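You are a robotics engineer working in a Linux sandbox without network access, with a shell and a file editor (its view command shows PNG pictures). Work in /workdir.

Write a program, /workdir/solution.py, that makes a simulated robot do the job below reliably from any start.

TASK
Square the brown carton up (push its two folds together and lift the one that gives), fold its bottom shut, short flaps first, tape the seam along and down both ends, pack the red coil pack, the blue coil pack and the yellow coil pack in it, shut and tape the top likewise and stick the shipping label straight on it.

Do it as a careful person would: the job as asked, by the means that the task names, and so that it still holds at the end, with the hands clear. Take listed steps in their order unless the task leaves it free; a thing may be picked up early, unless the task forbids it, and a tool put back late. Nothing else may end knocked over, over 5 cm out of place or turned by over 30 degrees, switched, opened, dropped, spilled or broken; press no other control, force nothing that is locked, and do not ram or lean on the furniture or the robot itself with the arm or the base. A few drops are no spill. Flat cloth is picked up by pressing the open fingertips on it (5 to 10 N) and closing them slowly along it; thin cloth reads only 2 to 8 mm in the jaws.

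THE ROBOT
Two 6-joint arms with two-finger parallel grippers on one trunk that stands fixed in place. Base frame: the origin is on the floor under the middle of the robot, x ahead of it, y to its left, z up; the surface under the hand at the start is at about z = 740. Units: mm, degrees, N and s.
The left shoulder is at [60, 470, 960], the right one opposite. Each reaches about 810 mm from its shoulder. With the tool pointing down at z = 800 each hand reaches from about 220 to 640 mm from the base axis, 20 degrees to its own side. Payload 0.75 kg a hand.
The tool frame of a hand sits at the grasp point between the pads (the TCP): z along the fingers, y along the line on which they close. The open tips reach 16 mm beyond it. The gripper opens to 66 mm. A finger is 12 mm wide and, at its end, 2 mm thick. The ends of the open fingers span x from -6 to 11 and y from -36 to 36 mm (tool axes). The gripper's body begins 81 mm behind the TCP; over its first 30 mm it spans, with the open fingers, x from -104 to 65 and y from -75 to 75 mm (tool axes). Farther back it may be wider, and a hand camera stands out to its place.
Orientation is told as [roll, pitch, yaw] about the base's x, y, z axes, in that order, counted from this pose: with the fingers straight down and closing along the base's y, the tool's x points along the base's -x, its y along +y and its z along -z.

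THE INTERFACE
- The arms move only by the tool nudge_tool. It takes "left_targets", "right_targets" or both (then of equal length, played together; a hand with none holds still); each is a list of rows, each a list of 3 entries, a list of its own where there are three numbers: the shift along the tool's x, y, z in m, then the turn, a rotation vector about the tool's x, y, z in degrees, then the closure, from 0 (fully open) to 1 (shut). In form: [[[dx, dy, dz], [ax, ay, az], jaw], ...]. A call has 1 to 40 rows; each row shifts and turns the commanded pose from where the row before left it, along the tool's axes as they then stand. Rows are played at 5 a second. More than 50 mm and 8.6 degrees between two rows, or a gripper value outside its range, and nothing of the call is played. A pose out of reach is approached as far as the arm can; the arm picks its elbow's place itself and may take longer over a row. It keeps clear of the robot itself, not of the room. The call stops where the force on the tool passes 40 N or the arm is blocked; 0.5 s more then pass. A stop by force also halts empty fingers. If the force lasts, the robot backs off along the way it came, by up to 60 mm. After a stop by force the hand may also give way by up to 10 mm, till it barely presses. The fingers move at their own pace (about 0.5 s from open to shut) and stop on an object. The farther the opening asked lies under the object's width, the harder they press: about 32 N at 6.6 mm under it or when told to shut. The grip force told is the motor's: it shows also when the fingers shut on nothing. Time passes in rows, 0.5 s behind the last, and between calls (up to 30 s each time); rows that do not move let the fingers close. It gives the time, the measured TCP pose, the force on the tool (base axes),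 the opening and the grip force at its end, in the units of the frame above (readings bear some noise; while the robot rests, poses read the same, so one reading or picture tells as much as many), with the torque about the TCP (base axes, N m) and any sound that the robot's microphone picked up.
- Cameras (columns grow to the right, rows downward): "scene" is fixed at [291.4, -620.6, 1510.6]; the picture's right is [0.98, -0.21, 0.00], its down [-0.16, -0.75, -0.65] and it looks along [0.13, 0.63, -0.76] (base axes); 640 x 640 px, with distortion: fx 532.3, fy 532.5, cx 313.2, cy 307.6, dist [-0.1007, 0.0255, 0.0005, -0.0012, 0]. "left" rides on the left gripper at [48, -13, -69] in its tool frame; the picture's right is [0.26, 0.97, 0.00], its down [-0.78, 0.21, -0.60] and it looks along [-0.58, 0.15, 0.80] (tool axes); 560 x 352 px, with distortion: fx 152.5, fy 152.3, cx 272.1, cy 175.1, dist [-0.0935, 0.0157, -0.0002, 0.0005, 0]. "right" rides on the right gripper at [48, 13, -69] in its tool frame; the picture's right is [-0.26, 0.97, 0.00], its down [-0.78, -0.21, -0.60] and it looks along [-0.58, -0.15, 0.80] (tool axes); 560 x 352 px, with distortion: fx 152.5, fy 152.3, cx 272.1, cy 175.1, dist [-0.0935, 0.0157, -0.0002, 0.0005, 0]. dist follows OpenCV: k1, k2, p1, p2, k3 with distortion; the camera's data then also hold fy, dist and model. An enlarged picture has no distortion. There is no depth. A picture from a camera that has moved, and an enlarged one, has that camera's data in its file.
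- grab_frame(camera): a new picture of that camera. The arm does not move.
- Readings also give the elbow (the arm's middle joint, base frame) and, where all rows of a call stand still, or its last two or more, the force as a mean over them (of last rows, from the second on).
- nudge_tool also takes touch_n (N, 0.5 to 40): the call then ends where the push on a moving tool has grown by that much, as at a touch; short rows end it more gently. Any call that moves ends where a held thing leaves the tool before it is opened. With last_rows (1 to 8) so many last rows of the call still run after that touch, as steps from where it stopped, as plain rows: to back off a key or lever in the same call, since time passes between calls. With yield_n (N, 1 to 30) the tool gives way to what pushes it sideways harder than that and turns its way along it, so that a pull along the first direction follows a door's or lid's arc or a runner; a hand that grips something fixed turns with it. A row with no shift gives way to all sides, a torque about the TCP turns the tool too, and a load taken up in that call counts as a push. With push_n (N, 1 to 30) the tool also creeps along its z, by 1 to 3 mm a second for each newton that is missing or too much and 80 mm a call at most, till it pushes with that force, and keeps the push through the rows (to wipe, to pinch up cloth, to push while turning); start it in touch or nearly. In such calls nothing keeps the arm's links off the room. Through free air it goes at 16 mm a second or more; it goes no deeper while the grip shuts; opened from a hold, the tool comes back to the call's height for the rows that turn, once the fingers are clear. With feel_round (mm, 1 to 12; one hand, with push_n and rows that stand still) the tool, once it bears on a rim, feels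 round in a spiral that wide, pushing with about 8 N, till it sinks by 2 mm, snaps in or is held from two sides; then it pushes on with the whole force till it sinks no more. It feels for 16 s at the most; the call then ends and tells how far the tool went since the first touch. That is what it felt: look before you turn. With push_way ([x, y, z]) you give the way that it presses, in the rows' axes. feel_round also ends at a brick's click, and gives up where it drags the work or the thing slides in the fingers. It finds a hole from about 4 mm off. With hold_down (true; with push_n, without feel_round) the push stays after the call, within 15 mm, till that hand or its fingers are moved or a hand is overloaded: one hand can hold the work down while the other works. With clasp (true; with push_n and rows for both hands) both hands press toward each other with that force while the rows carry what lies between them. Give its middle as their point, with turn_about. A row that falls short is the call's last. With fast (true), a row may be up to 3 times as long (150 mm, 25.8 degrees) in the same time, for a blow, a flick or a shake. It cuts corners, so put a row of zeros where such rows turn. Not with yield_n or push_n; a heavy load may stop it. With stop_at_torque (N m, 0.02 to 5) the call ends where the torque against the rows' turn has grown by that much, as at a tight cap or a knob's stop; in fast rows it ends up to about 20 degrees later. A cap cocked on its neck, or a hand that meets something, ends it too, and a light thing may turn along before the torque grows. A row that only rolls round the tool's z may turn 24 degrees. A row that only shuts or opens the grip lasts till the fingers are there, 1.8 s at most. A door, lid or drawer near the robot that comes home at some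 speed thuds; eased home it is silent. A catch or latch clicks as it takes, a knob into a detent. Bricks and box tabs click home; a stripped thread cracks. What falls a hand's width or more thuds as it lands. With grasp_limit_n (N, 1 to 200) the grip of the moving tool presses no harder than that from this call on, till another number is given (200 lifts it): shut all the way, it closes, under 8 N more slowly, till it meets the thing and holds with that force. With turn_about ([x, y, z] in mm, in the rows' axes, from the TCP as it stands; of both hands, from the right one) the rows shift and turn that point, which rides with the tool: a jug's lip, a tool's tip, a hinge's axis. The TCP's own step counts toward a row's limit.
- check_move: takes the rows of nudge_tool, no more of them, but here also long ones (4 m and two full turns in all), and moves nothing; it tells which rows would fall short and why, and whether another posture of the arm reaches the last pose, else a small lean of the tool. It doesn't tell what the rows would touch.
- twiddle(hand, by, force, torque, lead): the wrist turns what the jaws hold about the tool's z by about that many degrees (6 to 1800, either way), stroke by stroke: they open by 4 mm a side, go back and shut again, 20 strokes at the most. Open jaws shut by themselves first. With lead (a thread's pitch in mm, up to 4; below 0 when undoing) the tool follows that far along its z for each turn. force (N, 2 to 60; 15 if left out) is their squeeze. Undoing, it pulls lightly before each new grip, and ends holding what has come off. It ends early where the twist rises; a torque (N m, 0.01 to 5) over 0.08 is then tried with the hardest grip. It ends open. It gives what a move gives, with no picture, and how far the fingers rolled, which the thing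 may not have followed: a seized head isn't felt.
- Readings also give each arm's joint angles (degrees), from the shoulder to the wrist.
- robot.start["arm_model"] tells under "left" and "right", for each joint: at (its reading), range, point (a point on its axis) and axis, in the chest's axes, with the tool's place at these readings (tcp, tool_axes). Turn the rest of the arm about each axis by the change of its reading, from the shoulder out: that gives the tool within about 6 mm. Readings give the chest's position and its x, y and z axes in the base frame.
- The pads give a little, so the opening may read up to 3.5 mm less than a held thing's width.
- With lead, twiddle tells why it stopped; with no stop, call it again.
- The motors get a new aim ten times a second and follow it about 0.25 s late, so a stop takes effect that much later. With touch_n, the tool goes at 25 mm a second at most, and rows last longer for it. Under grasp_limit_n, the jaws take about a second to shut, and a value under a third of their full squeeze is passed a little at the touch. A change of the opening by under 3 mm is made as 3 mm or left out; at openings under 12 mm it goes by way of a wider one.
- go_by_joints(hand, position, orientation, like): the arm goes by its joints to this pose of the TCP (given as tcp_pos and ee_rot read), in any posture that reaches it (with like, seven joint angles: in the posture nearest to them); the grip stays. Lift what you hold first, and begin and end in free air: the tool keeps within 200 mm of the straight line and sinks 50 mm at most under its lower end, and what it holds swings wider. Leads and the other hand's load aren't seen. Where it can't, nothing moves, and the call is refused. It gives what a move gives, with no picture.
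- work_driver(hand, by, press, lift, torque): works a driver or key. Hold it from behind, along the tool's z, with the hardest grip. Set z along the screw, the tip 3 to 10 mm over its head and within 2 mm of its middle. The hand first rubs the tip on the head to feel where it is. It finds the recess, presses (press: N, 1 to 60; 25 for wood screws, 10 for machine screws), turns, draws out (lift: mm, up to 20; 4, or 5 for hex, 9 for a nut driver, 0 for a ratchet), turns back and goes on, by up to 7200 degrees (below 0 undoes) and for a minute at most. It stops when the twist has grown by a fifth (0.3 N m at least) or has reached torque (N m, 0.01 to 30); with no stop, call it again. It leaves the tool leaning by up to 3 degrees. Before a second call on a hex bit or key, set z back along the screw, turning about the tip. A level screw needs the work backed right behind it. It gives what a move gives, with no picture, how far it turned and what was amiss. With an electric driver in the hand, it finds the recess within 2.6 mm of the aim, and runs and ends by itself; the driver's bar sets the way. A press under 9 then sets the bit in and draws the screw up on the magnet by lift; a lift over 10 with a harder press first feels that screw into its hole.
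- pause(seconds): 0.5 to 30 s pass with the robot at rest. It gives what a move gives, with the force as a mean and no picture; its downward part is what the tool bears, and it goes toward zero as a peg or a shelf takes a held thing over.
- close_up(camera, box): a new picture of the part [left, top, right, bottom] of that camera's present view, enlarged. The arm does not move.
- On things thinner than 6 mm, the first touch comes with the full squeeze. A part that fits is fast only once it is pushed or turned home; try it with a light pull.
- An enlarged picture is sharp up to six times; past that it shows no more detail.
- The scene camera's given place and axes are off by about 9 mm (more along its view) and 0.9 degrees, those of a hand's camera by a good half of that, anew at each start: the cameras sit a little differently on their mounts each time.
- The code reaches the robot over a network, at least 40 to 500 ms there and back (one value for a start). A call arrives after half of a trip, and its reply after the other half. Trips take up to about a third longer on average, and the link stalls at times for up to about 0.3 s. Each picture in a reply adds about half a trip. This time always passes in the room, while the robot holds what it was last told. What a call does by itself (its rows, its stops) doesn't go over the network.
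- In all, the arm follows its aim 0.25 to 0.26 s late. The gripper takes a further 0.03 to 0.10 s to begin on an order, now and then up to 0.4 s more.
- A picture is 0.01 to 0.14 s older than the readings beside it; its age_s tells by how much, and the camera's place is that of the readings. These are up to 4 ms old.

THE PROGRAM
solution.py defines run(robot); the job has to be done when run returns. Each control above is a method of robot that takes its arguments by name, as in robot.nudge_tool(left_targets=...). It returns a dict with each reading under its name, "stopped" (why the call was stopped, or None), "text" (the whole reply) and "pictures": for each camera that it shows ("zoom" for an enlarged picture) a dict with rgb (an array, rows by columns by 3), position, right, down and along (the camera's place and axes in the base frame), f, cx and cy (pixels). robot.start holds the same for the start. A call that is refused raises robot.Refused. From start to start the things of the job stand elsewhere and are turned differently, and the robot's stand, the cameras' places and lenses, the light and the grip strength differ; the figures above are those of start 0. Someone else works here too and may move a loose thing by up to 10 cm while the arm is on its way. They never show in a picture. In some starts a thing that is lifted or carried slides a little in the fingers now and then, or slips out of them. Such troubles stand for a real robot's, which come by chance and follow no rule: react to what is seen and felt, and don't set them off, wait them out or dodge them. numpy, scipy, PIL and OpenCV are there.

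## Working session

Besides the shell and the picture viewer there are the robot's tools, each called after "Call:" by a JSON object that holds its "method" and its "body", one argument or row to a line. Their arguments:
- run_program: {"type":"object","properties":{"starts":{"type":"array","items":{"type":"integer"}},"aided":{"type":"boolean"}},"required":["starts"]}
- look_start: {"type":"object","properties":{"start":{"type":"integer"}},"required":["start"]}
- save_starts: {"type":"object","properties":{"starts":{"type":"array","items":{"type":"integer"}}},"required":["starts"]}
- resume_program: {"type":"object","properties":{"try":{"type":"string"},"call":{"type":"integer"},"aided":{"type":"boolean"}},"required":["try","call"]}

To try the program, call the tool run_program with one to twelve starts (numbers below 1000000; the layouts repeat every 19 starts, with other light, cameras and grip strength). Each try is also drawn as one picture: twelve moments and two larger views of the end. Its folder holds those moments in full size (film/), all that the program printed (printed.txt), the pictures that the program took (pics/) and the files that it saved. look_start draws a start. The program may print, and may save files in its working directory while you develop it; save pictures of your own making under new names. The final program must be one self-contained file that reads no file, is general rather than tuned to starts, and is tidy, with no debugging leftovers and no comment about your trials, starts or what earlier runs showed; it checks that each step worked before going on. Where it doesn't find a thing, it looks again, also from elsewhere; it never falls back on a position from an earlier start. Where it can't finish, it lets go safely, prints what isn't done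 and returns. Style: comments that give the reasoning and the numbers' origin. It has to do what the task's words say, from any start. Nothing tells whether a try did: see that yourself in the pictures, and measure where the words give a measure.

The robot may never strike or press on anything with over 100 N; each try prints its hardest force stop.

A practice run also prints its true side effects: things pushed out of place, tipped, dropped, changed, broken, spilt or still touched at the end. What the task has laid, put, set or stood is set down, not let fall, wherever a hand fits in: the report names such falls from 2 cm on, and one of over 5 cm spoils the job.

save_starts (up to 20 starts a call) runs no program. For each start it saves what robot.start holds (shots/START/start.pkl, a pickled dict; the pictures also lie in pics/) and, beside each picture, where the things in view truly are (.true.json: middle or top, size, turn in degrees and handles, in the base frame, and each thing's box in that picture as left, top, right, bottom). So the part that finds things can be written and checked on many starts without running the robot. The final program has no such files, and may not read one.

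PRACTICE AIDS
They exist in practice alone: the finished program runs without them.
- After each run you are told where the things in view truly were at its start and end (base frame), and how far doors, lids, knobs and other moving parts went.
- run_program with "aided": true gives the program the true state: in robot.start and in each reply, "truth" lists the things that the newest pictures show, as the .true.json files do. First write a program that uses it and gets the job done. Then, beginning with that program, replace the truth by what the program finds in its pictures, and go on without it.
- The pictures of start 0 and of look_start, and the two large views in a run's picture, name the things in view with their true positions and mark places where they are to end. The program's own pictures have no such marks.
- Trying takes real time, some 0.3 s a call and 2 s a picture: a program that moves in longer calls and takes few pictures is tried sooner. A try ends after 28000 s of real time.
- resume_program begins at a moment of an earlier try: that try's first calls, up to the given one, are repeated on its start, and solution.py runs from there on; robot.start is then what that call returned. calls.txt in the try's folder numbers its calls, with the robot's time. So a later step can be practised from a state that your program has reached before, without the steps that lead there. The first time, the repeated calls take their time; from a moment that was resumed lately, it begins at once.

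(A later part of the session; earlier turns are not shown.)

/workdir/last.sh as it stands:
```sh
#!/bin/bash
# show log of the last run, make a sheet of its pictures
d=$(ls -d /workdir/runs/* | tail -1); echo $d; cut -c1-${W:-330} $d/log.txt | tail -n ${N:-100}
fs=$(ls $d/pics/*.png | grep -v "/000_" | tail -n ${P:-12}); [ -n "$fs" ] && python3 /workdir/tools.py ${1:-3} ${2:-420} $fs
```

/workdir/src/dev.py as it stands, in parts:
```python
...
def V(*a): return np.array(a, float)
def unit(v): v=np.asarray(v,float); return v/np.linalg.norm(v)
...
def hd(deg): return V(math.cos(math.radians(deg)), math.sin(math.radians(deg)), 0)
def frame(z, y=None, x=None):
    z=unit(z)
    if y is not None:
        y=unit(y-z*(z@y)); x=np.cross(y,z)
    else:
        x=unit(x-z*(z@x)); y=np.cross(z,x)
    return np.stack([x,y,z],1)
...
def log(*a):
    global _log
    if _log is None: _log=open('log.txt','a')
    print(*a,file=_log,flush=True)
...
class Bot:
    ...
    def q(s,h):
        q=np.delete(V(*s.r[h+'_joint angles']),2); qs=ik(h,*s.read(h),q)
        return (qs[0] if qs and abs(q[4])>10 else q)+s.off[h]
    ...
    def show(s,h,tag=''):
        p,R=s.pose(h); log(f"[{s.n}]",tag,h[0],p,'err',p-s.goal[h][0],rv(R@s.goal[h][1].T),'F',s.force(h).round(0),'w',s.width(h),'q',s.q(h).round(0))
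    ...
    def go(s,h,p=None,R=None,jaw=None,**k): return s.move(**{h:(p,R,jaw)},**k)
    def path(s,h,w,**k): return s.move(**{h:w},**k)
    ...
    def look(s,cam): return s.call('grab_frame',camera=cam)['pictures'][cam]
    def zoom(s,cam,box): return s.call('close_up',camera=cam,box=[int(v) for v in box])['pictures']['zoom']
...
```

```bash
cd /workdir && cat solution.py && cat src/vis.py && cat tools.py
```

```text
import sys; sys.path.insert(0,'/workdir/src')
from dev import *
def run(robot):
    b=Bot(robot,'/workdir/runs/008_start5/state_17.pkl')
    c=b.T['brown carton']; e=hd(c['yaw']); f=np.cross(Z,e); O=V(*c['centre']); O[2]=740
    A=O-110*e; B=O+110*e+Z*2
    RL=tilt(e,40); tipL=b.goal['left'][0]+b.goal['left'][1][:,2]*16
    b.go('left',tcp(tipL+Z*1.5,RL),RL)
    def arc(t,press):
        R=tilt(-e,np.interp(t,[15,70],[35,60])); t=math.radians(t); d=math.cos(t)*e+math.sin(t)*Z
        return (B+(153-press)*d+R[:,0]*6+R[:,2]*(10-16),R)
    log(arc(13,12)[0],b.goal['right'][0])
    for a0,a1 in ((15,40),(45,65),(70,80)):
        b.path('right',[arc(t,12) for t in range(a0,a1+1,5)],step=8); b.show('right'); b.angles()
    b.look('right')
    b.by('left',-e*25+Z*60); b.by('left',-e*120+Z*80); b.angles('left gone');  b.save('80')
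    for a0,a1 in ((85,100),(105,120),(125,135)):
        b.path('right',[arc(t,10) for t in range(a0,a1+1,5)],step=8); b.show('right'); b.angles()
    b.snap(O+Z*60,550); b.look('right')
    b.path('right',[arc(t,0) for t in range(135,79,-5)],step=8); b.angles()
    b.by('right',e*40+Z*20); b.angles('released')
    b.call('pause',seconds=10); b.angles('10s'); b.snap(O+Z*60,550); b.save('sq')
import cv2, numpy as np, math
from dev import *
class Cam:
    def __init__(s,pic,pos=None,R=None):
        s.rgb=pic.get('rgb'); s.pos=V(*pic['position']) if pos is None else pos
        if R is None:
            R=np.stack([pic['right'],pic['down'],pic['along']],1); u,_,vt=np.linalg.svd(R); R=u@vt
        s.R=R; s.f=V(pic['f'],pic.get('fy',pic['f'])); s.c=V(pic['cx'],pic['cy']); s.d=np.array(pic.get('dist',[0]*5),float); s.pic=pic
    def at(s,pos,R): return Cam(s.pic,pos,R)
    def project(s,P):
        Q=(np.asarray(P,float)-s.pos)@s.R; z=np.maximum(Q[...,2],1e-3); x,y=Q[...,0]/z,Q[...,1]/z; r2=x*x+y*y
        bad=r2>9; r2=np.minimum(r2,9)
        k1,k2,p1,p2,k3=s.d; k=1+r2*(k1+r2*(k2+r2*k3))
        uv=np.stack([x*k+2*p1*x*y+p2*(r2+2*x*x),y*k+p1*(r2+2*y*y)+2*p2*x*y],-1)*s.f+s.c
        uv[bad]=-1e4
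        return uv
    def rays(s,uv):
        uv=np.asarray(uv,float); K=np.array([[s.f[0],0,s.c[0]],[0,s.f[1],s.c[1]],[0,0,1]])
        xy=cv2.undistortPointsIter(uv.reshape(-1,1,2),K,s.d,None,None,(3,30,1e-6)).reshape(uv.shape)
        return np.concatenate([xy,np.ones(uv.shape[:-1]+(1,))],-1)@s.R.T
    def on_plane(s,uv,z):
        d=s.rays(uv); return s.pos+d*((z-s.pos[2])/d[...,2])[...,None]
    def top(s,x0,x1,y0,y1,z,res=1.0):
        """rectified view from above: rows = -x, columns = -y"""
        xs=np.arange(x1,x0,-res); ys=np.arange(y1,y0,-res); P=np.stack(np.broadcast_arrays(xs[:,None],ys[None,:],z),-1)
        uv=s.project(P).astype(np.float32); return cv2.remap(s.rgb,uv[...,0],uv[...,1],cv2.INTER_LINEAR)
def draw(cam,segs,im=None,col=(255,0,255),k=2):
    if im is None: im=cv2.resize(cam.rgb,None,fx=k,fy=k,interpolation=cv2.INTER_CUBIC)
    for a,b in segs:
        uv=cam.project(np.linspace(a,b,20)); uv=uv[uv[:,0]>-1e3]
        if len(uv)>1: cv2.polylines(im,[(((uv+0.5)*k-0.5)*16).astype(np.int32)],False,col,1,cv2.LINE_AA,4)
    return im
def save(ims,cols=2,out='/workdir/tmp/z.png'):
    h=max(i.shape[0] for i in ims); w=max(i.shape[1] for i in ims); rows=(len(ims)+cols-1)//cols
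    W=np.zeros((h*rows,w*cols,3),np.uint8)
    for j,i in enumerate(ims):
        if i.ndim==2: i=np.dstack([i]*3)
        W[h*(j//cols):h*(j//cols)+i.shape[0],w*(j%cols):w*(j%cols)+i.shape[1]]=i
    cv2.imwrite(out,W[...,::-1])
import sys,glob,os
from PIL import Image, ImageDraw
def sheet(files,out,cols=3,w=640,label=True):
    ims=[Image.open(f).convert('RGB') for f in files]
    ims=[im.resize((w,int(im.height*w/im.width))) for im in ims]
    h=max(i.height for i in ims); rows=(len(ims)+cols-1)//cols
    W=Image.new('RGB',(w*cols,h*rows))
    for j,(im,f) in enumerate(zip(ims,files)):
        if label: ImageDraw.Draw(im).text((3,3),os.path.basename(f),fill='red')
        W.paste(im,(w*(j%cols),h*(j//cols)))
    W.save(out)
if __name__=='__main__':
    # tools.py cols width files...
    sheet(sys.argv[3:],'/workdir/tmp/z.png',int(sys.argv[1]),int(sys.argv[2]))
```

View /workdir/start0/pics/000_scene.png

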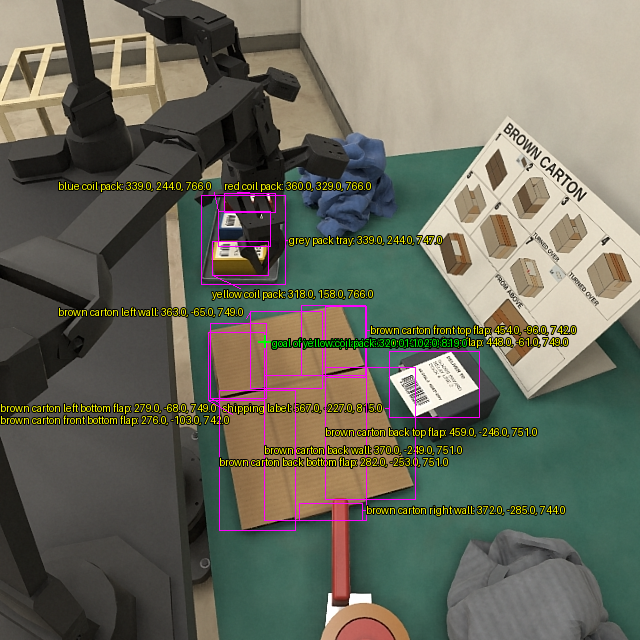

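```bash
cd /workdir && ./last.sh 3 500; ls runs/010_start5 runs/010_start5/film; python3 -c "
import json
d=json.load(open('shots/5/pics/000_scene.true.json'))
for t in (d if isinstance(d,list) else d.get('things',d)): print(t)
" | cut -c1-400
```

```text
/workdir/runs/010_start5
resumed /workdir/runs/008_start5/state_17.pkl 17
[ 441.7 -391.3  775.2] [ 442.5 -392.3  790.1]
[19]  r [ 442.  -379.2  835.5] err [  3.4 -16.9   3.1] [-0.4 -1.  -0.8] F [  4. -19.   4.] w 66.0 q [  -8.   28.  110.   51.   65. -135.]
[19]  carton [419.0, -133.0, 744.0] -84.0 1 wall 35 bottom LRFB [0, 0, 1, 0] top LRFB [0, 0, 0, 0]
[20]  r [ 438.6 -319.8  887.7] err [ 5.  -5.9 19.8] [ 1.2 -1.  -1.2] F [ -3. -15.  20.] w 66.0 q [  -3.   25.  110.   63.   73. -135.]
[20]  carton [419.0, -133.0, 744.0] -84.0 1 wall 67 bottom LRFB [0, 0, 1, 0] top LRFB [0, 0, 0, 0]
[21]  r [ 432.  -277.8  889.9] err [ 2.   1.1 11.3] [ 0.5 -1.2 -0.3] F [ 2. -2.  3.] w 66.0 q [   3.   25.  112.   67.   70. -135.]
[21]  carton [413.0, -133.0, 782.0] -85.0 19 wall 51 bottom LRFB [0, 0, 1, 0] top LRFB [0, 0, 0, 0]
[24] left gone carton [407.0, -69.0, 764.0] -83.0 12 wall 38 bottom LRFB [0, 0, 0, 0] top LRFB [0, 0, 0, 0]
## checkpoint 80 call 24
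[25]  r [ 424.2 -230.   880.7] err [-0.5 -0.2  0.1] [ 0.3  0.4 -0.4] F [-5. -2.  4.] w 66.0 q [  10.   26.  112.   72.   66. -132.]
[25]  carton [396.0, -33.0, 765.0] -87.0 12 wall 38 bottom LRFB [0, 0, 0, 0] top LRFB [1, 0, 0, 0]
[26]  r [ 418.8 -183.9  860.9] err [-1.  -0.5 -2.7] [-0.1  0.7 -0.3] F [-10.  -6.   5.] w 66.0 q [  17.   30.  110.   77.   61. -133.]
[26]  carton [395.0, -30.0, 775.0] -87.0 18 wall 38 bottom LRFB [0, 0, 0, 0] top LRFB [1, 0, 0, 0]
[27]  r [ 417.2 -154.9  838.5] err [ 0.5 -0.9 -2.4] [-0.2  0.8 -0.4] F [-9. -5.  4.] w 66.0 q [  21.   34.  108.   81.   58. -134.]
[27]  carton [395.0, -28.0, 782.0] -87.0 22 wall 33 bottom LRFB [0, 0, 0, 0] top LRFB [1, 0, 0, 0]
[30]  carton [396.0, -35.0, 742.0] -87.0 0 wall 18 bottom LRFB [0, 0, 0, 0] top LRFB [1, 0, 0, 0]
[31] released carton [396.0, -35.0, 742.0] -87.0 0 wall 18 bottom LRFB [0, 0, 0, 0] top LRFB [1, 0, 0, 0]
[32] 10s carton [396.0, -35.0, 742.0] -87.0 0 wall 18 bottom LRFB [0, 0, 0, 0] top LRFB [1, 0, 0, 0]
## checkpoint sq call 33
runs/010_start5:
calls.txt
film
film.png
log.txt
pics
printed.txt
solution.py
state_80.pkl
state_sq.pkl

runs/010_start5/film:
00_17s.png
01_17s.png
02_24s.png
03_24s.png
04_31s.png
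05_31s.png
06_41s.png
07_41s.png
08_53s.png
09_53s.png
10_53s.png
11_53s.png
{'name': 'brown carton', 'centre': [412.0, -144.0, 742.0], 'size': [220.0, 101.0, 4.0], 'yaw': -83.0, 'tilt': 0, 'foot_top_z': [740.0, 744.0]}
{'name': 'red coil pack', 'centre': [423.0, 302.0, 766.0], 'size': [54.0, 104.0, 44.0], 'yaw': -88.0, 'tilt': 0, 'foot_top_z': [744.0, 788.0], 'box': [198, 224, 246, 264]}
{'name': 'brown carton inside', 'top': [368.0, -150.0, 819.0], 'size': [208.0, 138.0], 'yaw': -83.0}
{'name': 'blue coil pack', 'centre': [425.0, 214.0, 766.0], 'size': [54.0, 104.0, 44.0], 'yaw': -90.0, 'tilt': 0, 'foot_top_z': [744.0, 788.0], 'box': [215, 243, 263, 283]}
{'name': 'yellow coil pack', 'centre': [426.0, 126.0, 766.0], 'size': [54.0, 104.0, 44.0], 'yaw': -87.0, 'tilt': 0, 'foot_top_z': [744.0, 788.0], 'box': [233, 269, 255, 281]}
{'name': 'shipping label', 'centre': [619.0, -307.0, 815.0], 'size': [76.0, 114.0, 0.0], 'yaw': -84.0, 'tilt': 0, 'foot_top_z': [814.0, 816.0], 'box': [411, 325, 476, 372]}
{'name': 'grey pack tray', 'centre': [425.0, 214.0, 747.0], 'size': [270.0, 150.0, 14.0], 'yaw': -89.0, 'tilt': 0, 'foot_top_z': [740.0, 754.0], 'box': [189, 229, 296, 293]}
{'name': 'brown carton front bottom flap', 'centre': [324.0, -156.0, 742.0], 'handles': [[290.0, -124.0, 742.0]], 'moves': 'turns', 'axis': [-0.13, 0.99, 0.0], 'pivot': [362.0, -151.0, 742.0], 'now': 0.0, 'shut_open': [90.0, 0.0], 'box': [253, 374, 310, 425]}
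{'name': 'brown carton left bottom flap', 'centre': [324.0, -121.0, 749.0], 'handles': [[297.0, -148.0, 749.0]], 'moves': 'turns', 'axis': [0.13, -0.99, 0.03], 'pivot': [362.0, -116.0, 749.0], 'now': 0.0, 'shut_open': [90.0, 0.0], 'box': [253, 349, 311, 400]}
{'name': 'brown carton left wall', 'centre': [408.0, -110.0, 749.0], 'moves': 'turns', 'axis': [-0.99, -0.13, 0.0], 'pivot': [418.0, -184.0, 749.0], 'now': 2.0, 'shut_open': [90.0, 0.0], 'box': [273, 324, 346, 382]}
{'name': 'brown carton back bottom flap', 'centre': [344.0, -305.0, 751.0], 'handles': [[319.0, -344.0, 750.0]], 'moves': 'turns', 'axis': [0.13, -0.99, 0.0], 'pivot': [382.0, -300.0, 751.0], 'now': 0.2, 'shut_open': [90.0, 0.0], 'box': [284, 384, 383, 469]}
{'name': 'brown carton back wall', 'centre': [432.0, -293.0, 751.0], 'moves': 'turns', 'axis': [-0.99, -0.13, 0.0], 'pivot': [446.0, -402.0, 749.0], 'now': 178.0, 'shut_open': [90.0, 0.0], 'box': [311, 360, 421, 450]}
{'name': 'blue work shirt', 'centre': [625.0, 288.0, 784.0], 'corners': [[537.0, 359.0, 743.0], [559.0, 144.0, 747.0], [734.0, 217.0, 750.0], [689.0, 364.0, 802.0]], 'top_z': 885.0, 'own_corners': [[533.0, 280.0, 743.0], [636.0, 306.0, 742.0], [545.0, 164.0, 752.0], [558.0, 347.0, 741.0]], 'lies_open': 0.12, 'neck': [734.0, 257.0, 745.0], 'box': [251, 170, 345, 264]}
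{'name': 'brown carton right wall', 'centre': [436.0, -328.0, 744.0], 'moves': 'turns', 'axis': [-0.99, -0.13, 0.0], 'pivot': [427.0, -254.0, 743.0], 'now': 2.0, 'shut_open': [90.0, 0.0], 'box': [385, 423, 419, 449]}
{'name': 'brown carton left top flap', 'centre': [492.0, -99.0, 749.0], 'handles': [[522.0, -95.0, 749.0]], 'moves': 'turns', 'axis': [-0.13, 0.99, -0.03], 'pivot': [454.0, -104.0, 749.0], 'now': 0.0, 'shut_open': [90.0, 0.0], 'box': [302, 309, 370, 360]}
{'name': 'brown carton front top flap', 'centre': [501.0, -133.0, 742.0], 'handles': [[530.0, -129.0, 742.0]], 'moves': 'turns', 'axis': [0.13, -0.99, 0.0], 'pivot': [463.0, -138.0, 742.0], 'now': 0.0, 'shut_open': [90.0, 0.0], 'box': [329, 310, 372, 360]}
```

```bash
cd /workdir && cat runs/006_start5/solution.py; cat runs/006_start5/log.txt | cut -c1-300; ls runs/006_start5/pics runs/005_start5/pics | grep png; python3 -c "
import json
for s in range(19):
  for c in ('scene','right'):
    d=json.load(open(f'shots/{s}/pics/000_{c}.true.json'))
    for t in (d if isinstance(d,list) else d.get('things',d)):
        if 'tape' in t['name'] or 'gun' in t['name']: print(s,c,t)
" | cut -c1-330 | head -12
```

```text
import sys; sys.path.insert(0,'/workdir/src')
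from dev import *
def run(robot):
    b=Bot(robot)
    c=b.T['brown carton']; e=hd(c['yaw']); f=np.cross(Z,e); O=V(*c['centre']); O[2]=740
    A=O-110*e; B=O+110*e; C=O+260*e
    def tilt(d,a): return frame(-Z*math.cos(math.radians(a))+d*math.sin(math.radians(a)),x=-d)
    RL=tilt(e,25); RR=tilt(-e,35)
    def tcp(tip,R): return tip-R[:,2]*16
    b.move(left=(tcp(A-e*20+Z*60,RL),RL),right=(tcp(C+e*20+Z*60,RR),RR))
    b.move(left=(tcp(A-e*20+Z*25,RL),RL),right=(tcp(C+e*20+Z*25,RR),RR))
    for h in SIDE:
        b.show(h); b.look(h)
        log(b.by(h,(0,0,-45),step=3,touch_n=4)); b.show(h,'touch'); b.look(h)
    b.save()
    b.move(left=(b.cmd['left'][0]+e*14+Z*2,None),right=(b.cmd['right'][0]-e*14+Z*3,None),step=4)
    for h in SIDE: b.show(h); b.look(h)
    b.angles()
    for i in range(3):
        b.by('right',-e*5+Z*1,step=3); b.show('right'); b.show('left'); b.angles()
    b.look('right'); b.snap(O+e*80,550)
    for i in range(4):
        b.by('right',-e*2+Z*6,step=3); b.show('right'); b.angles()
    b.look('right'); b.snap(O+e*80,550)
    b.save()
[2 t5]  l p [396.6  -6.6 782.8] err [1.3 1.7 3.3] [ 0.4 -0.1  0.1] F [-10.3  12.1   4.7] M [0.29, 0.24, -0.15] w 66.0 0.1 q [ 50.  46.  76.  21.  38. -47.]
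[4] note: stopped in row 8 (left hand): the force on the tool changed by as much as was asked; the commanded pose now lies on the row's line, as far along as the tool got
stopped in row 8 (left hand): the force on the tool changed by as much as was asked; the commanded pose now lies on the row's line, as far along as the tool got
[4 t7] touch l p [397.5  -7.6 763.7] err [0. 0. 0.] [0. 0. 0.] F [ 5.2 -6.1 -3.4] M [-0.27, -0.2, 0.12] w 66.0 0.1 q [ 50.  48.  76.  22.  36. -48.]
[5 t7]  r p [ 446.2 -427.4  780.2] err [-1.   3.6  2.1] [0.9 0.  0.1] F [-0.7  0.  -0.8] M [-0.03, -0.1, -0.05] w 66.0 0.1 q [ -10.   34.  107.   41.   59. -135.]
[7] note: stopped in row 3 (right hand): the force on the tool changed by as much as was asked; the commanded pose now lies on the row's line, as far along as the tool got
stopped in row 3 (right hand): the force on the tool changed by as much as was asked; the commanded pose now lies on the row's line, as far along as the tool got
[7 t9] touch r p [ 446.3 -427.5  779.1] err [0. 0. 0.] [0. 0. 0.] F [-2.   1.7 -0.8] M [-0.17, -0.29, -0.18] w 66.0 0.1 q [ -10.   34.  107.   41.   59. -136.]
## checkpoint  call 8
[9 t10]  l p [399.7 -19.9 771. ] err [0.5 1.6 5.3] [-0.2  0.1  0.1] F [-12.4  14.8   3.6] M [-0.28, -0.19, 0.09] w 66.0 0.1 q [ 51.  50.  72.  21.  38. -46.]
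[10 t10]  r p [ 442.9 -415.7  777.6] err [-1.7 -2.1 -4.5] [0.1 0.8 0.1] F [ 9.7 -2.5 -4.9] M [0.15, 0.19, 0.24] w 66.0 0.0 q [  -9.   34.  107.   42.   58. -135.]
[11]  carton [412.0, -144.0, 742.0] -83.0 0 {'backB': 0.2, 'backT': 0.0, 'backW': 178.0, 'frontB': 0.0, 'frontT': 0.0, 'leftB': 0.0, 'leftT': 0.0, 'leftW': 2.0, 'rightB': -0.0, 'rightT': -0.0, 'rightW': 2.0}
[12 t11]  r p [ 442.  -410.   776.9] err [-2.  -1.4 -6.2] [0.2 1.1 0.1] F [11.2 -2.6 -6.7] M [0.14, 0.21, 0.27] w 66.0 0.0 q [  -8.   34.  108.   42.   58. -134.]
[12 t11]  l p [399.8 -20.2 771.2] err [0.6 1.3 5.5] [-0.2  0.1  0.1] F [-9.7 13.3  4. ] M [-0.25, -0.18, 0.12] w 66.0 0.1 q [ 51.  50.  72.  20.  38. -46.]
[12]  carton [412.0, -144.0, 742.0] -83.0 0 {'backB': 0.2, 'backT': 0.0, 'backW': 178.0, 'frontB': 0.0, 'frontT': 0.0, 'leftB': 0.0, 'leftT': 0.0, 'leftW': 2.0, 'rightB': -0.0, 'rightT': -0.0, 'rightW': 2.0}
[13 t12]  r p [ 440.6 -404.3  777.8] err [-2.8 -0.6 -6.3] [0.2 1.1 0.1] F [11.5 -2.2 -7.2] M [0.13, 0.2, 0.25] w 66.0 0.0 q [  -7.   34.  108.   42.   58. -134.]
[13 t12]  l p [399.9 -20.4 771.2] err [0.7 1.1 5.5] [-0.2  0.1 -0. ] F [-10.4  12.7   3.4] M [-0.24, -0.18, 0.09] w 66.0 0.1 q [ 51.  50.  72.  20.  38. -46.]
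[13]  carton [412.0, -144.0, 742.0] -83.0 0 {'backB': 0.2, 'backT': 0.0, 'backW': 178.0, 'frontB': 0.0, 'frontT': 0.0, 'leftB': 0.0, 'leftT': 0.0, 'leftW': 2.0, 'rightB': -0.0, 'rightT': -0.0, 'rightW': 2.0}
[14 t13]  r p [ 439.8 -399.8  779.5] err [-3.  -1.1 -5.6] [0.1 1.1 0.2] F [11.5 -2.8 -6.3] M [0.16, 0.2, 0.23] w 66.0 0.0 q [  -7.   34.  108.   43.   57. -134.]
[14 t13]  l p [400.  -20.7 771.6] err [0.8 0.8 5.9] [-0.2  0.1 -0. ] F [-8.7 11.9  3.9] M [-0.25, -0.18, 0.09] w 66.0 0.2 q [ 51.  50.  72.  20.  38. -46.]
[14]  carton [412.0, -144.0, 742.0] -83.0 0 {'backB': 0.2, 'backT': 0.0, 'backW': 178.0, 'frontB': 0.0, 'frontT': 0.0, 'leftB': 0.0, 'leftT': 0.0, 'leftW': 2.0, 'rightB': -0.0, 'rightT': -0.0, 'rightW': 2.0}
[17 t15]  r p [ 441.  -398.1  784.2] err [-1.5 -1.4 -6.9] [ 0.   0.8 -0.2] F [10.9 -2.  -8.9] M [-0.14, -0.23, -0.15] w 66.0 0.0 q [  -6.   33.  109.   43.   57. -133.]
[17]  carton [412.0, -144.0, 742.0] -83.0 0 {'backB': 0.2, 'backT': 0.0, 'backW': 178.0, 'frontB': 0.0, 'frontT': 0.0, 'leftB': 0.0, 'leftT': 0.0, 'leftW': 2.0, 'rightB': -0.0, 'rightT': -0.0, 'rightW': 2.0}
[18 t16]  r p [ 441.1 -396.1  790.1] err [-1.2 -1.4 -7. ] [-0.   0.9 -0.3] F [ 8.  -1.5 -8.5] M [-0.15, -0.25, -0.17] w 66.0 0.1 q [  -6.   32.  109.   42.   58. -132.]
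[18]  carton [412.0, -144.0, 742.0] -83.0 0 {'backB': 0.2, 'backT': 0.0, 'backW': 178.0, 'frontB': 0.0, 'frontT': 0.0, 'leftB': 0.0, 'leftT': 0.0, 'leftW': 2.0, 'rightB': -0.0, 'rightT': -0.0, 'rightW': 2.0}
[19 t17]  r p [ 440.7 -394.4  795.7] err [-1.3 -1.6 -7.4] [ 0.   0.8 -0.2] F [11.5 -0.8 -7.6] M [-0.14, -0.2, -0.12] w 66.0 0.1 q [  -6.   31.  109.   42.   58. -131.]
[19]  carton [412.0, -144.0, 742.0] -83.0 0 {'backB': 0.2, 'backT': 0.0, 'backW': 178.0, 'frontB': 0.0, 'frontT': 0.0, 'leftB': 0.0, 'leftT': 0.0, 'leftW': 2.0, 'rightB': -0.0, 'rightT': -0.0, 'rightW': 2.0}
[20 t18]  r p [ 440.4 -392.4  802.8] err [-1.4 -1.6 -6.3] [-0.1  0.7 -0.3] F [ 9.6 -1.3 -7.9] M [-0.14, -0.26, -0.21] w 66.0 0.1 q [  -6.   30.  109.   42.   58. -130.]
[20]  carton [412.0, -144.0, 742.0] -83.0 0 {'backB': 0.2, 'backT': 0.0, 'backW': 178.0, 'frontB': 0.0, 'frontT': 0.0, 'leftB': 0.0, 'leftT': 0.0, 'leftW': 2.0, 'rightB': -0.0, 'rightT': -0.0, 'rightW': 2.0}
## checkpoint  call 22
000_left.png
000_right.png
000_scene.png
002_right.png
005_right.png
009_right.png
010_zoom.png
013_right.png
014_zoom.png
017_right.png
020_right.png
022_right.png
023_zoom.png
000_left.png
000_right.png
000_scene.png
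003_left.png
006_left.png
007_right.png
009_right.png
011_left.png
012_right.png
017_right.png
018_zoom.png
024_right.png
025_zoom.png
```

```bash
cd /workdir
cat > solution.py <<'E'
import sys; sys.path.insert(0,'/workdir/src')
from dev import *
def run(robot):
    b=Bot(robot,start=5)
    R=frame(-Z,x=-X)
    b.go('right',V(380,-450,1000),R); b.look('right')
    g=b.T['red tape gun']; log(g)
    u=hd(g['yaw']); v=np.cross(Z,u); G=V(*g['centre'])
    pics=[]
    def view(campos,target,xhint):
        # camera axis in tool = (-.58,-.15,.8)
        a=unit(V(-.58,-.15,.8)); d=unit(target-campos)
        Ft=frame(a,x=X); Fw=frame(d,x=xhint); R=Fw@Ft.T; p=campos-R@V(48,13,-69)
        try: b.go('right',p,R)
        except RuntimeError: return
        b.show('right')
        pic=b.look('right'); z=b.zoom('right',[272-110,175-110,272+110,175+28])
        pics.append((pic,z,b.q('right'),b.r.copy()))
    view(G+u*90+Z*200-v*40,G+u*90+v*0,-v)
    view(G+u*20+Z*200-v*40,G+u*20,-v)
    view(G-u*70+Z*200-v*40,G-u*70,-v)
    view(G+u*130+Z*130-v*110,G+u*120-Z*10,-v)
    view(G+u*130+Z*190+v*20,G+u*130+v*20,-v)
    pickle.dump((pics,g),open('gun.pkl','wb'))
E
```

```text
(no output)
```

Call:
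{"method": "run_program", "body": {
  "starts": [5],
  "aided": true
}}

```text
start 5: the program ran to its end; ended at 13 s after 17 calls; force stops 0; side effects: none; picture: runs/011_start5/film.png
truly, at the start (base frame, mm): brown carton middle [412.0, -144.0, 742.0], turned -83.0 degrees; red coil pack middle [423.0, 302.0, 766.0], turned -88.0 degrees; brown carton inside top [368.0, -150.0, 819.0], turned -83.0 degrees; blue coil pack middle [425.0, 214.0, 766.0], turned -90.0 degrees; yellow coil pack middle [426.0, 126.0, 766.0], turned -87.0 degrees; shipping label middle [619.0, -307.0, 815.0], turned -84.0 degrees; grey pack tray middle [425.0, 214.0, 747.0], turned -89.0 degrees; brown carton front bottom flap middle [324.0, -156.0, 742.0], turned to 0.0 degrees (shut 90.0, open 0.0); brown carton left bottom flap middle [324.0, -121.0, 749.0], turned to 0.0 degrees (shut 90.0, open 0.0); brown carton left wall middle [408.0, -110.0, 749.0], turned to 2.0 degrees (shut 90.0, open 0.0); brown carton back bottom flap middle [344.0, -305.0, 751.0], turned to 0.2 degrees (shut 90.0, open 0.0); brown carton back wall middle [432.0, -293.0, 751.0], turned to 178.0 degrees (shut 90.0, open 0.0); blue work shirt middle [625.0, 288.0, 784.0], its own corners (two of the hem, then the upper outer ends) [[533.0, 280.0, 743.0], [636.0, 306.0, 742.0], [545.0, 164.0, 752.0], [558.0, 347.0, 741.0]], the middle of its top edge [734.0, 257.0, 745.0], 12% lying open; brown carton right wall middle [436.0, -328.0, 744.0], turned to 2.0 degrees (shut 90.0, open 0.0); brown carton left top flap middle [492.0, -99.0, 749.0], turned to 0.0 degrees (shut 90.0, open 0.0); brown carton front top flap middle [501.0, -133.0, 742.0], turned to 0.0 degrees (shut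 90.0, open 0.0)
truly, at the end (base frame, mm): brown carton middle [412.0, -144.0, 742.0], turned -83.0 degrees; red coil pack middle [423.0, 302.0, 766.0], turned -88.0 degrees; brown carton inside top [368.0, -150.0, 819.0], turned -83.0 degrees; blue coil pack middle [425.0, 214.0, 766.0], turned -90.0 degrees; yellow coil pack middle [426.0, 126.0, 766.0], turned -87.0 degrees; shipping label middle [619.0, -307.0, 815.0], turned -84.0 degrees; red tape gun middle [351.0, -566.0, 769.0], turned -90.0 degrees; grey pack tray middle [425.0, 214.0, 747.0], turned -89.0 degrees; grey work shirt middle [638.0, -621.0, 786.0], its own corners (two of the hem, then the upper outer ends) [[733.0, -662.0, 742.0], [704.0, -645.0, 741.0], [735.0, -581.0, 770.0], [733.0, -594.0, 744.0]], the middle of its top edge [580.0, -599.0, 820.0], 12% lying open; blue work shirt middle [625.0, 288.0, 784.0], its own corners (two of the hem, then the upper outer ends) [[533.0, 280.0, 743.0], [636.0, 306.0, 742.0], [545.0, 164.0, 752.0], [558.0, 347.0, 741.0]], the middle of its top edge [734.0, 257.0, 745.0], 12% lying open; brown carton left wall middle [408.0, -110.0, 749.0], turned to 2.0 degrees (shut 90.0, open 0.0); brown carton left top flap middle [492.0, -99.0, 749.0], turned to 0.0 degrees (shut 90.0, open 0.0); brown carton left bottom flap middle [324.0, -121.0, 749.0], turned to 0.0 degrees (shut 90.0, open 0.0); brown carton right bottom flap middle [352.0, -339.0, 744.0], turned to -0.0 degrees (shut 90.0, open 0.0); brown carton front top flap middle [501.0, -133.0, 742.0], turned to 0.0 degrees (shut 90.0, open 0.0); brown carton front bottom flap middle [324.0, -156.0, 742.0], turned to 0.0 degrees (shut 90.0, open 0.0)
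truly, parts that move: brown carton front bottom flap turns from 90 (shut) to 0 (open) degrees: 0 at the start, 0 to 0 on the way, 0 at the end; brown carton left bottom flap turns from 90 (shut) to 0 (open) degrees: 0 at the start, 0 to 0 on the way, 0 at the end; brown carton left wall turns from 90 (shut) to 0 (open) degrees: 2 at the start, 2 to 2 on the way, 2 at the end; brown carton back bottom flap turns from 90 (shut) to 0 (open) degrees: 0.2 at the start, 0.2 to 0.2 on the way, 0.2 at the end; brown carton back wall turns from 90 (shut) to 0 (open) degrees: 178 at the start, 178 to 178 on the way, 178 at the end; brown carton right wall turns from 90 (shut) to 0 (open) degrees: 2 at the start, 2 to 2 on the way, 2 at the end; brown carton left top flap turns from 90 (shut) to 0 (open) degrees: 0 at the start, 0 to 0 on the way, 0 at the end; brown carton front top flap turns from 90 (shut) to 0 (open) degrees: 0 at the start, 0 to 0 on the way, 0 at the end
```

```bash
cd /workdir && P=12 ./last.sh 3 560
```

```text
/workdir/runs/011_start5
{'name': 'red tape gun', 'centre': [351.0, -566.0, 769.0], 'size': [307.0, 125.0, 58.0], 'yaw': -90.0, 'tilt': 0, 'foot_top_z': [740.0, 798.0], 'handles': [[333.0, -473.0, 769.0]]}
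[3]  r [ 324.4 -652.5  879.6] err [-1.6  3.6 -5.7] [ 1.4 -0.   0.3] F [-10.   6.   0.] w 66.0 q [-33.  20. 103.  -3.  84. -30.]
[6]  r [ 327.3 -585.1  882.1] err [ 1.2  1.  -3.2] [ 1.3  0.3 -0.3] F [11. -5. -3.] w 66.0 q [-24.  15. 110.   1.  82. -22.]
[9]  r [ 328.3 -495.4  884.9] err [ 2.3  0.6 -0.4] [ 0.7  0.2 -0.4] F [12. -3. -2.] w 66.0 q [-11.  11. 116.   7.  79. -11.]
[12]  r [ 291.5 -682.3  823.8] err [-0.6  8.9 -7.4] [ 1.7  0.  -0.1] F [-6.  8.  4.] w 66.0 q [-50.  16. 120.  15.  56. -60.]
[15]  r [ 367.5 -692.   865.5] err [-1.8  4.  -8.4] [ 1.3  0.  -0. ] F [-12.   6.   1.] w 66.0 q [-32.  37.  80.  -8.  99. -28.]
```

View /workdir/tmp/z.png

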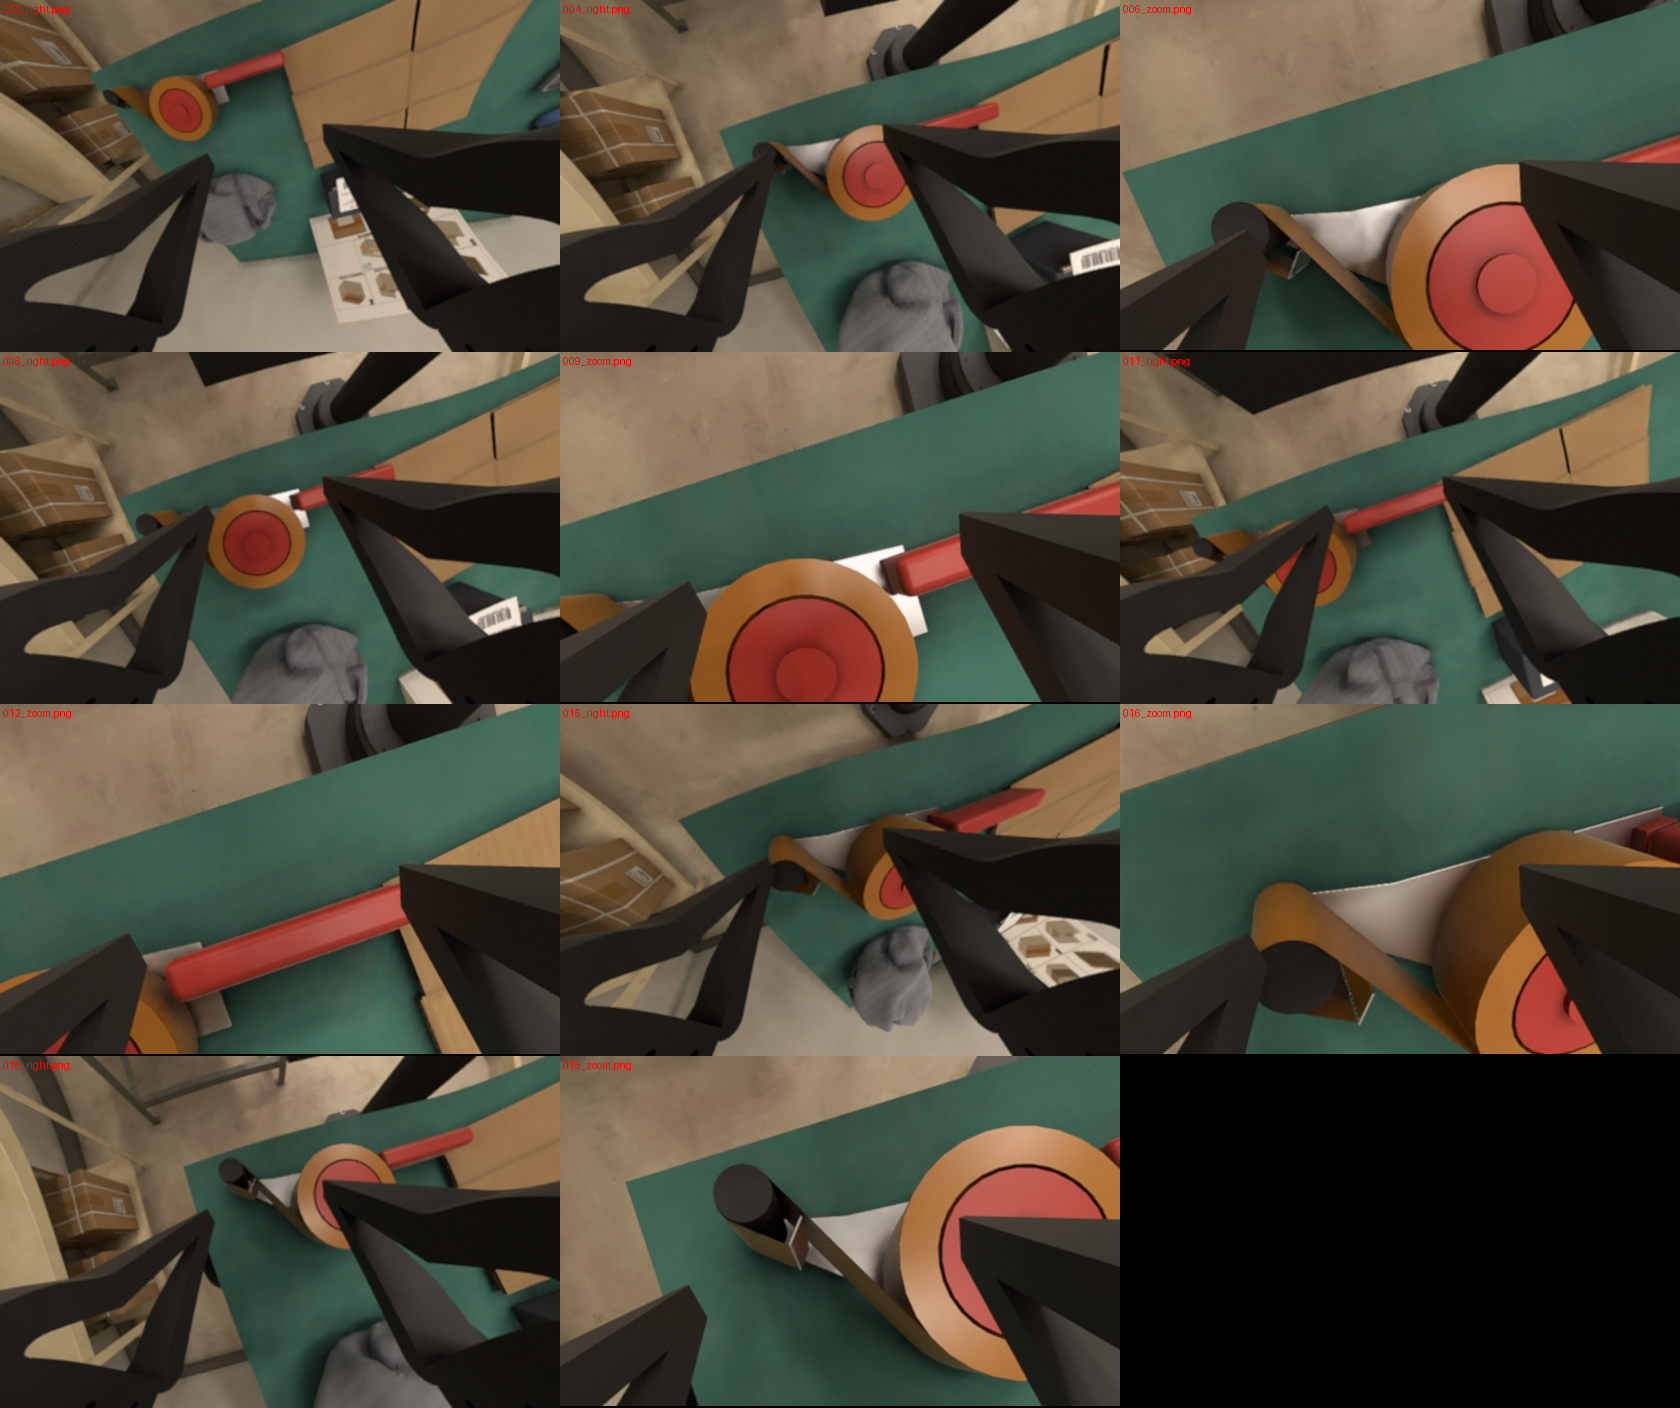

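```bash
cd /workdir && cat tmp/cal1.py; cat tmp/cal2.py
```

```text
import sys; sys.path.insert(0,'/workdir/src')
from vis import *
from scipy.ndimage import map_coordinates, gaussian_filter1d
from scipy.optimize import least_squares
def carton_frame(T):
    pv=lambda n: V(*T['brown carton '+n]['pivot'])
    pts=[];loc=[]
    for n,l in (('left wall',(40,0)),('back wall',(260,0)),('right wall',(110,0)),('front bottom flap',(0,-51)),('front top flap',(0,51)),('back bottom flap',(150,-51)),('back top flap',(150,51)),('left bottom flap',(-35,-47)),('left top flap',(-35,47))):
        if 'brown carton '+n in T: pts.append(pv(n)[:2]); loc.append(l)
    pts=np.array(pts);loc=np.array(loc,float)
    def res(x): return (loc@np.array([hd(x[2])[:2],hd(x[2]+90)[:2]])+x[:2]-pts).ravel()
    x=least_squares(res,[400,-100,-90]).x; return V(x[0],x[1],740),hd(x[2]),hd(x[2]+90)
def model(T,g):
    O,e,f=carton_frame(T); P=lambda s,t,z: O+e*s+f*t+Z*z
    a,b,t1,t2=g[:4]; S=[]
    # (a,b,inside point, kind)
    for sg in (1,-1):
        S.append((P(50,sg*t1,13.5),P(250,sg*t1,11.5),-sg*f,'c'))
        S.append((P(-100,sg*t1,4),P(30,sg*t1,4),-sg*f,'c2'))
        S.append((P(260-b,sg*58,11),P(260-b,sg*118,11),-e,'c'))
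        S.append((P(-110+a,sg*55,8.5),P(-110+a,sg*115,8.5),e,'c'))
    for n,sz,z,kind in (('shipping label',(76,114),815.3,'w'),):
        t=T[n]; u=hd(t['yaw']+g[6]); v=np.cross(Z,u); c=V(t['centre'][0]+g[4],t['centre'][1]+g[5],z+g[7])
        for d,o,l,w in ((u,v,sz[0]/2,sz[1]/2),(v,u,sz[1]/2,sz[0]/2)):
            for sg in (1,-1): S.append((c+sg*d*l-o*(w-5),c+sg*d*l+o*(w-5),-sg*d,kind))
    for k,n in enumerate(('red','blue','yellow')):
        t=T[n+' coil pack']; gg=g[10+3*k:13+3*k]; u=hd(t['yaw']+gg[2]); v=np.cross(Z,u); c=V(t['centre'][0]+gg[0],t['centre'][1]+gg[1],788.2); sz=g[8:10]
        for d,o,l,w in ((u,v,sz[0]/2,sz[1]/2),(v,u,sz[1]/2,sz[0]/2)):
            for sg in (1,-1): S.append((c+sg*d*l-o*(w-5),c+sg*d*l+o*(w-5),-sg*d,'p'))
    return S
def samples(S,cam):
    out=[]
    for i,(a,b,n,k) in enumerate(S):
        if k=='c2' and (cam.pos-a)@n>-(cam.pos[2]-744)*0.0: continue
        if k=='p' and np.linalg.norm(cam.pos-a)>330: continue
        m=max(3,int(np.linalg.norm(b-a)/8))
        out+=[(i,t) for t in np.linspace(0,1,m)]
    return out
def geom(S,sm):
    i=np.array([s[0] for s in sm],int); t=np.array([s[1] for s in sm])[:,None]
    A=np.array([s[0] for s in S])[i]; B=np.array([s[1] for s in S])[i]; N=np.array([s[2] for s in S])[i]
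    return A+(B-A)*t,(B-A)/np.linalg.norm(B-A,axis=1)[:,None],N,np.array([s[3] for s in S])[i]
def search(cam,S,rad):
    sm=samples(S,cam); P,D,N,K=geom(S,sm); uv=cam.project(P); t=cam.project(P+D)-uv; t/=np.linalg.norm(t,axis=1)[:,None]+1e-9
    n=np.stack([-t[:,1],t[:,0]],1); n*=np.sign(((cam.project(P+N)-uv)*n).sum(1))[:,None]
    o=np.arange(-rad-3,rad+3.01,0.25); q=uv[:,None]+n[:,None]*o[None,:,None]
    im=cam.rgb.astype(float); pr=np.stack([map_coordinates(im[...,c],[q[...,1],q[...,0]],order=1,cval=np.nan) for c in range(3)],-1)
    keep=[];obs=[]
    for j in range(len(sm)):
        p=pr[j]
        if not np.isfinite(p).all(): continue
        ch=p[:,0] if K[j][0]=='c' else p.min(1)
        g=gaussian_filter1d(ch,2,order=1)*4; ins=np.roll(p,-10,0); out=np.roll(p,10,0)
        if K[j][0]=='c': ok=(ins[:,0]>ins[:,1]*1.08)&(ins[:,1]>ins[:,2]*1.1)&(ins[:,0]<ins[:,1]*1.5)&(out[:,1]>out[:,0]*1.15)&(out[:,1]>45)
        elif K[j]=='w': ok=(ins.min(1)>130)&(out.min(1)<120)&(out.max(1)>40)
        else: ok=(ins.min(1)>130)&(out.max(1)>1.6*out.min(1))
        sc=g*ok; sc[:12]=0; sc[-12:]=0; k=sc.argmax()
        if sc[k]<12 or g[k]<max(g[k-1],g[k+1]): continue
        d=0.5*(g[k-1]-g[k+1])/(g[k-1]-2*g[k]+g[k+1]-1e-9)
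        keep.append(j); obs.append(uv[j]+n[j]*(o[k]+d*0.25))
    return [sm[j] for j in keep],np.array(obs).reshape(-1,2),n[keep]
def fit(cam0,S):
    x=np.zeros(6); cam=cam0
    for rad in (14,8,4,2.5):
        sm,obs,n=search(cam,S,rad)
        if len(sm)<15: return None
        P=geom(S,sm)[0]
        def res(x): return np.r_[((cam0.at(cam0.pos+x[:3],rm(x[3:])@cam0.R).project(P)-obs)*n).sum(1),x[:3]/30,x[3:]/6]
        r=least_squares(res,x,loss='soft_l1',f_scale=0.4); x=r.x; cam=cam0.at(cam0.pos+x[:3],rm(x[3:])@cam0.R)
    cov=np.linalg.inv(r.jac.T@r.jac)*0.3**2*4
    return dict(x=x,sm=sm,obs=obs,n=n,sd=np.sqrt(np.diag(cov)),res=np.median(np.abs(r.fun[:-6])),cam=cam)
G0=np.r_[2,2,126,122,0,0,0,0,46,88,np.zeros(9)]
if __name__=='__main__':
  for run in sys.argv[1:]:
    D=pickle.load(open(run+'/cal.pkl','rb')); S=model(D['T'],G0); out=[];ims=[]
    for i,d in enumerate(D['data']):
        if 'jaw' in d: continue
        F=fit(Cam(d['pic']),S)
        if F is None: continue
        if i%6==0: print(i,d['h'],F['x'],F['sd'],round(F['res'],2),len(F['sm']))
        if i in (3,9,12,59): ims.append(draw(F['cam'],[s[:2] for s in S],k=2)[:500])
        F.pop('cam'); out.append((i,F))
    pickle.dump(out,open(run+'/fit.pkl','wb')); save(ims)
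import sys; sys.path.insert(0,'/workdir/src'); sys.path.insert(0,'/workdir/tmp')
from cal1 import *
np.set_printoptions(precision=2)
def axes(h,q):
    s=SIDE[h]; R0=rot(Z,s*q[0]); el=SH[h]+R0@rot(Y,q[1]+BEND)@V(0,0,UP); R2=R0@rot(Y,q[1]+q[2]); wr=el+R2@V(0,0,FORE)
    R3=R2@rot(Z,s*q[3]); R=R3@rot(Y,q[4])@rot(Z,s*q[5])
    return np.array([s*Z,R0[:,1],R0[:,1],s*R2[:,2],R3[:,1],s*R[:,2]]),np.array([SH[h],SH[h],el,wr,wr,wr]),R
def gtorque(h,q):
    A,P,R=axes(h,q); el,wr=P[2],P[3]
    M=[(0.8,SH[h]+(el-SH[h])*0.7,1),(0.75,el+(wr-el)*0.55,2),(0.8,wr+R[:,2]*85-R[:,0]*8,5)]
    return np.array([sum(A[j]@np.cross((c-P[j])/1000,-Z*9.81*m) for m,c,l in M if j<=l) for j in range(6)])
def run(runname,h,terms,fitgeo=True):
    D=pickle.load(open(runname+'/cal.pkl','rb')); F=[(i,f) for i,f in pickle.load(open(runname+'/fit.pkl','rb')) if D['data'][i]['h']==h and np.abs(f['x'][:3]).max()<30 and len(f['sm'])>40]
    obs=[]
    for i,f in F:
        d=D['data'][i]; r=d['r']; p=V(*r[h+'_tcp_pos']); R=from_rpy(r[h+'_ee_rot']); q=ik(h,p,R,np.delete(V(*r[h+'_joint angles']),2))[0]; cam=Cam(d['pic'])
        A,P,_=axes(h,q); Fm=V(*r[h+'_ft_force']); Mm=V(*r[h+'_torque']); fr=np.array([A[j]@(np.cross((p-P[j])/1000,Fm)+Mm) for j in range(6)])
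        obs.append(dict(q=q,cam=cam,mp=R.T@(cam.pos-p),mR=R.T@cam.R,g=gtorque(h,q),fr=fr,f=f,p=p,R=R))
    names=['off']+terms
    def pose(x,o):
        dq=x[6:12].copy()
        for k,t in enumerate(terms):
            c=x[12+6*k:18+6*k]
            dq+=c*{'g':o['g'],'sg':np.tanh(o['g']/0.05),'fr':o['fr'],'sfr':np.tanh(o['fr']/0.05),'q':o['q']/100,'sin':np.sin(np.radians(o['q'])),'cos':np.cos(np.radians(o['q']))}[t]
        return fk(h,o['q']+dq)
    n=12+6*len(terms)
    def res(x,per=False):
        S=model(D['T'],G0+x[n:n+19]); out=[]
        for o in obs:
            p,R=pose(x,o); cam=o['cam'].at(p+R@(o['mp']+x[:3])+x[-6:-3],rm(x[-3:])@R@rm(x[3:6])@o['mR']); f=o['f']
            out.append(((cam.project(geom(S,f['sm'])[0])-f['obs'])*f['n']).sum(1))
        if per: return out
        return np.concatenate(out+[x[:3]/5,x[3:6]/1,x[6:n]/5,x[n:n+19]/1,x[-6:-3]*(0.3 if BASE else 100),x[-3:]*100])
    r=least_squares(res,np.zeros(n+25),loss='soft_l1',f_scale=0.5,max_nfev=15); x=r.x
    per=res(x,True)
    print(runname[-7:],h,terms,'med',round(np.median(np.abs(np.concatenate(per))),3),'p90',round(np.percentile([np.median(np.abs(p)) for p in per],90),2),len(obs))
    print('    mount',x[:6],'base',x[-6:-3])
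    for k,t in enumerate(names): print('   ',t,x[6+6*k:12+6*k])
    if VERB: print('    geo',(G0+x[n:n+19])[:10])
    return x
BASE=False;VERB=True
if __name__=='__main__':
  for rn in ('runs/007_start5','runs/007_start15'):
    for h in SIDE:
        for terms in eval(sys.argv[1]): run(rn,h,terms)
```

```bash
cd /workdir && python3 tmp/cal2.py "[[]]" && cat >> src/vis.py <<'E'
E
```

```text
_start5 left [] med 0.169 p90 0.22 44
    mount [-11.36   1.6    6.45  -0.19  -0.39  -0.05] base [-0. -0.  0.]
    off [ 0.47  0.13 -0.3  -1.47  0.38  1.18]
    geo [  0.88   3.68 126.4  122.    -2.39   2.13  -0.37   0.6   45.85  90.43]
_start5 right [] med 0.329 p90 0.46 32
    mount [-4.39 -0.31  4.73 -0.22 -0.84 -3.19] base [-0.21 -0.18  0.05]
    off [-0.65 -0.03  0.22  1.84 -0.89 -2.5 ]
    geo [  1.91   2.21 127.19 122.     0.64   0.11  -0.23   0.58  46.    88.  ]
start15 left [] med 0.188 p90 0.25 45
    mount [-6.16  4.14  3.35  0.04 -0.3   1.1 ] base [-0.02  0.    0.  ]
    off [-0.29 -0.11  0.07  1.35 -0.43 -3.3 ]
    geo [  2.64   1.63 126.38 122.    -0.93   0.58  -0.01  -0.19  45.64  89.52]
start15 right [] med 0.291 p90 0.4 38
    mount [ 4.59 -0.2  -3.41 -0.52  0.21  0.07] base [-0.03 -0.    0.01]
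    off [ 0.43  0.21 -0.3  -0.28 -0.4  -1.05]
    geo [  3.74   3.66 126.68 122.    -0.09   1.59   0.23  -0.23  46.    88.  ]
```

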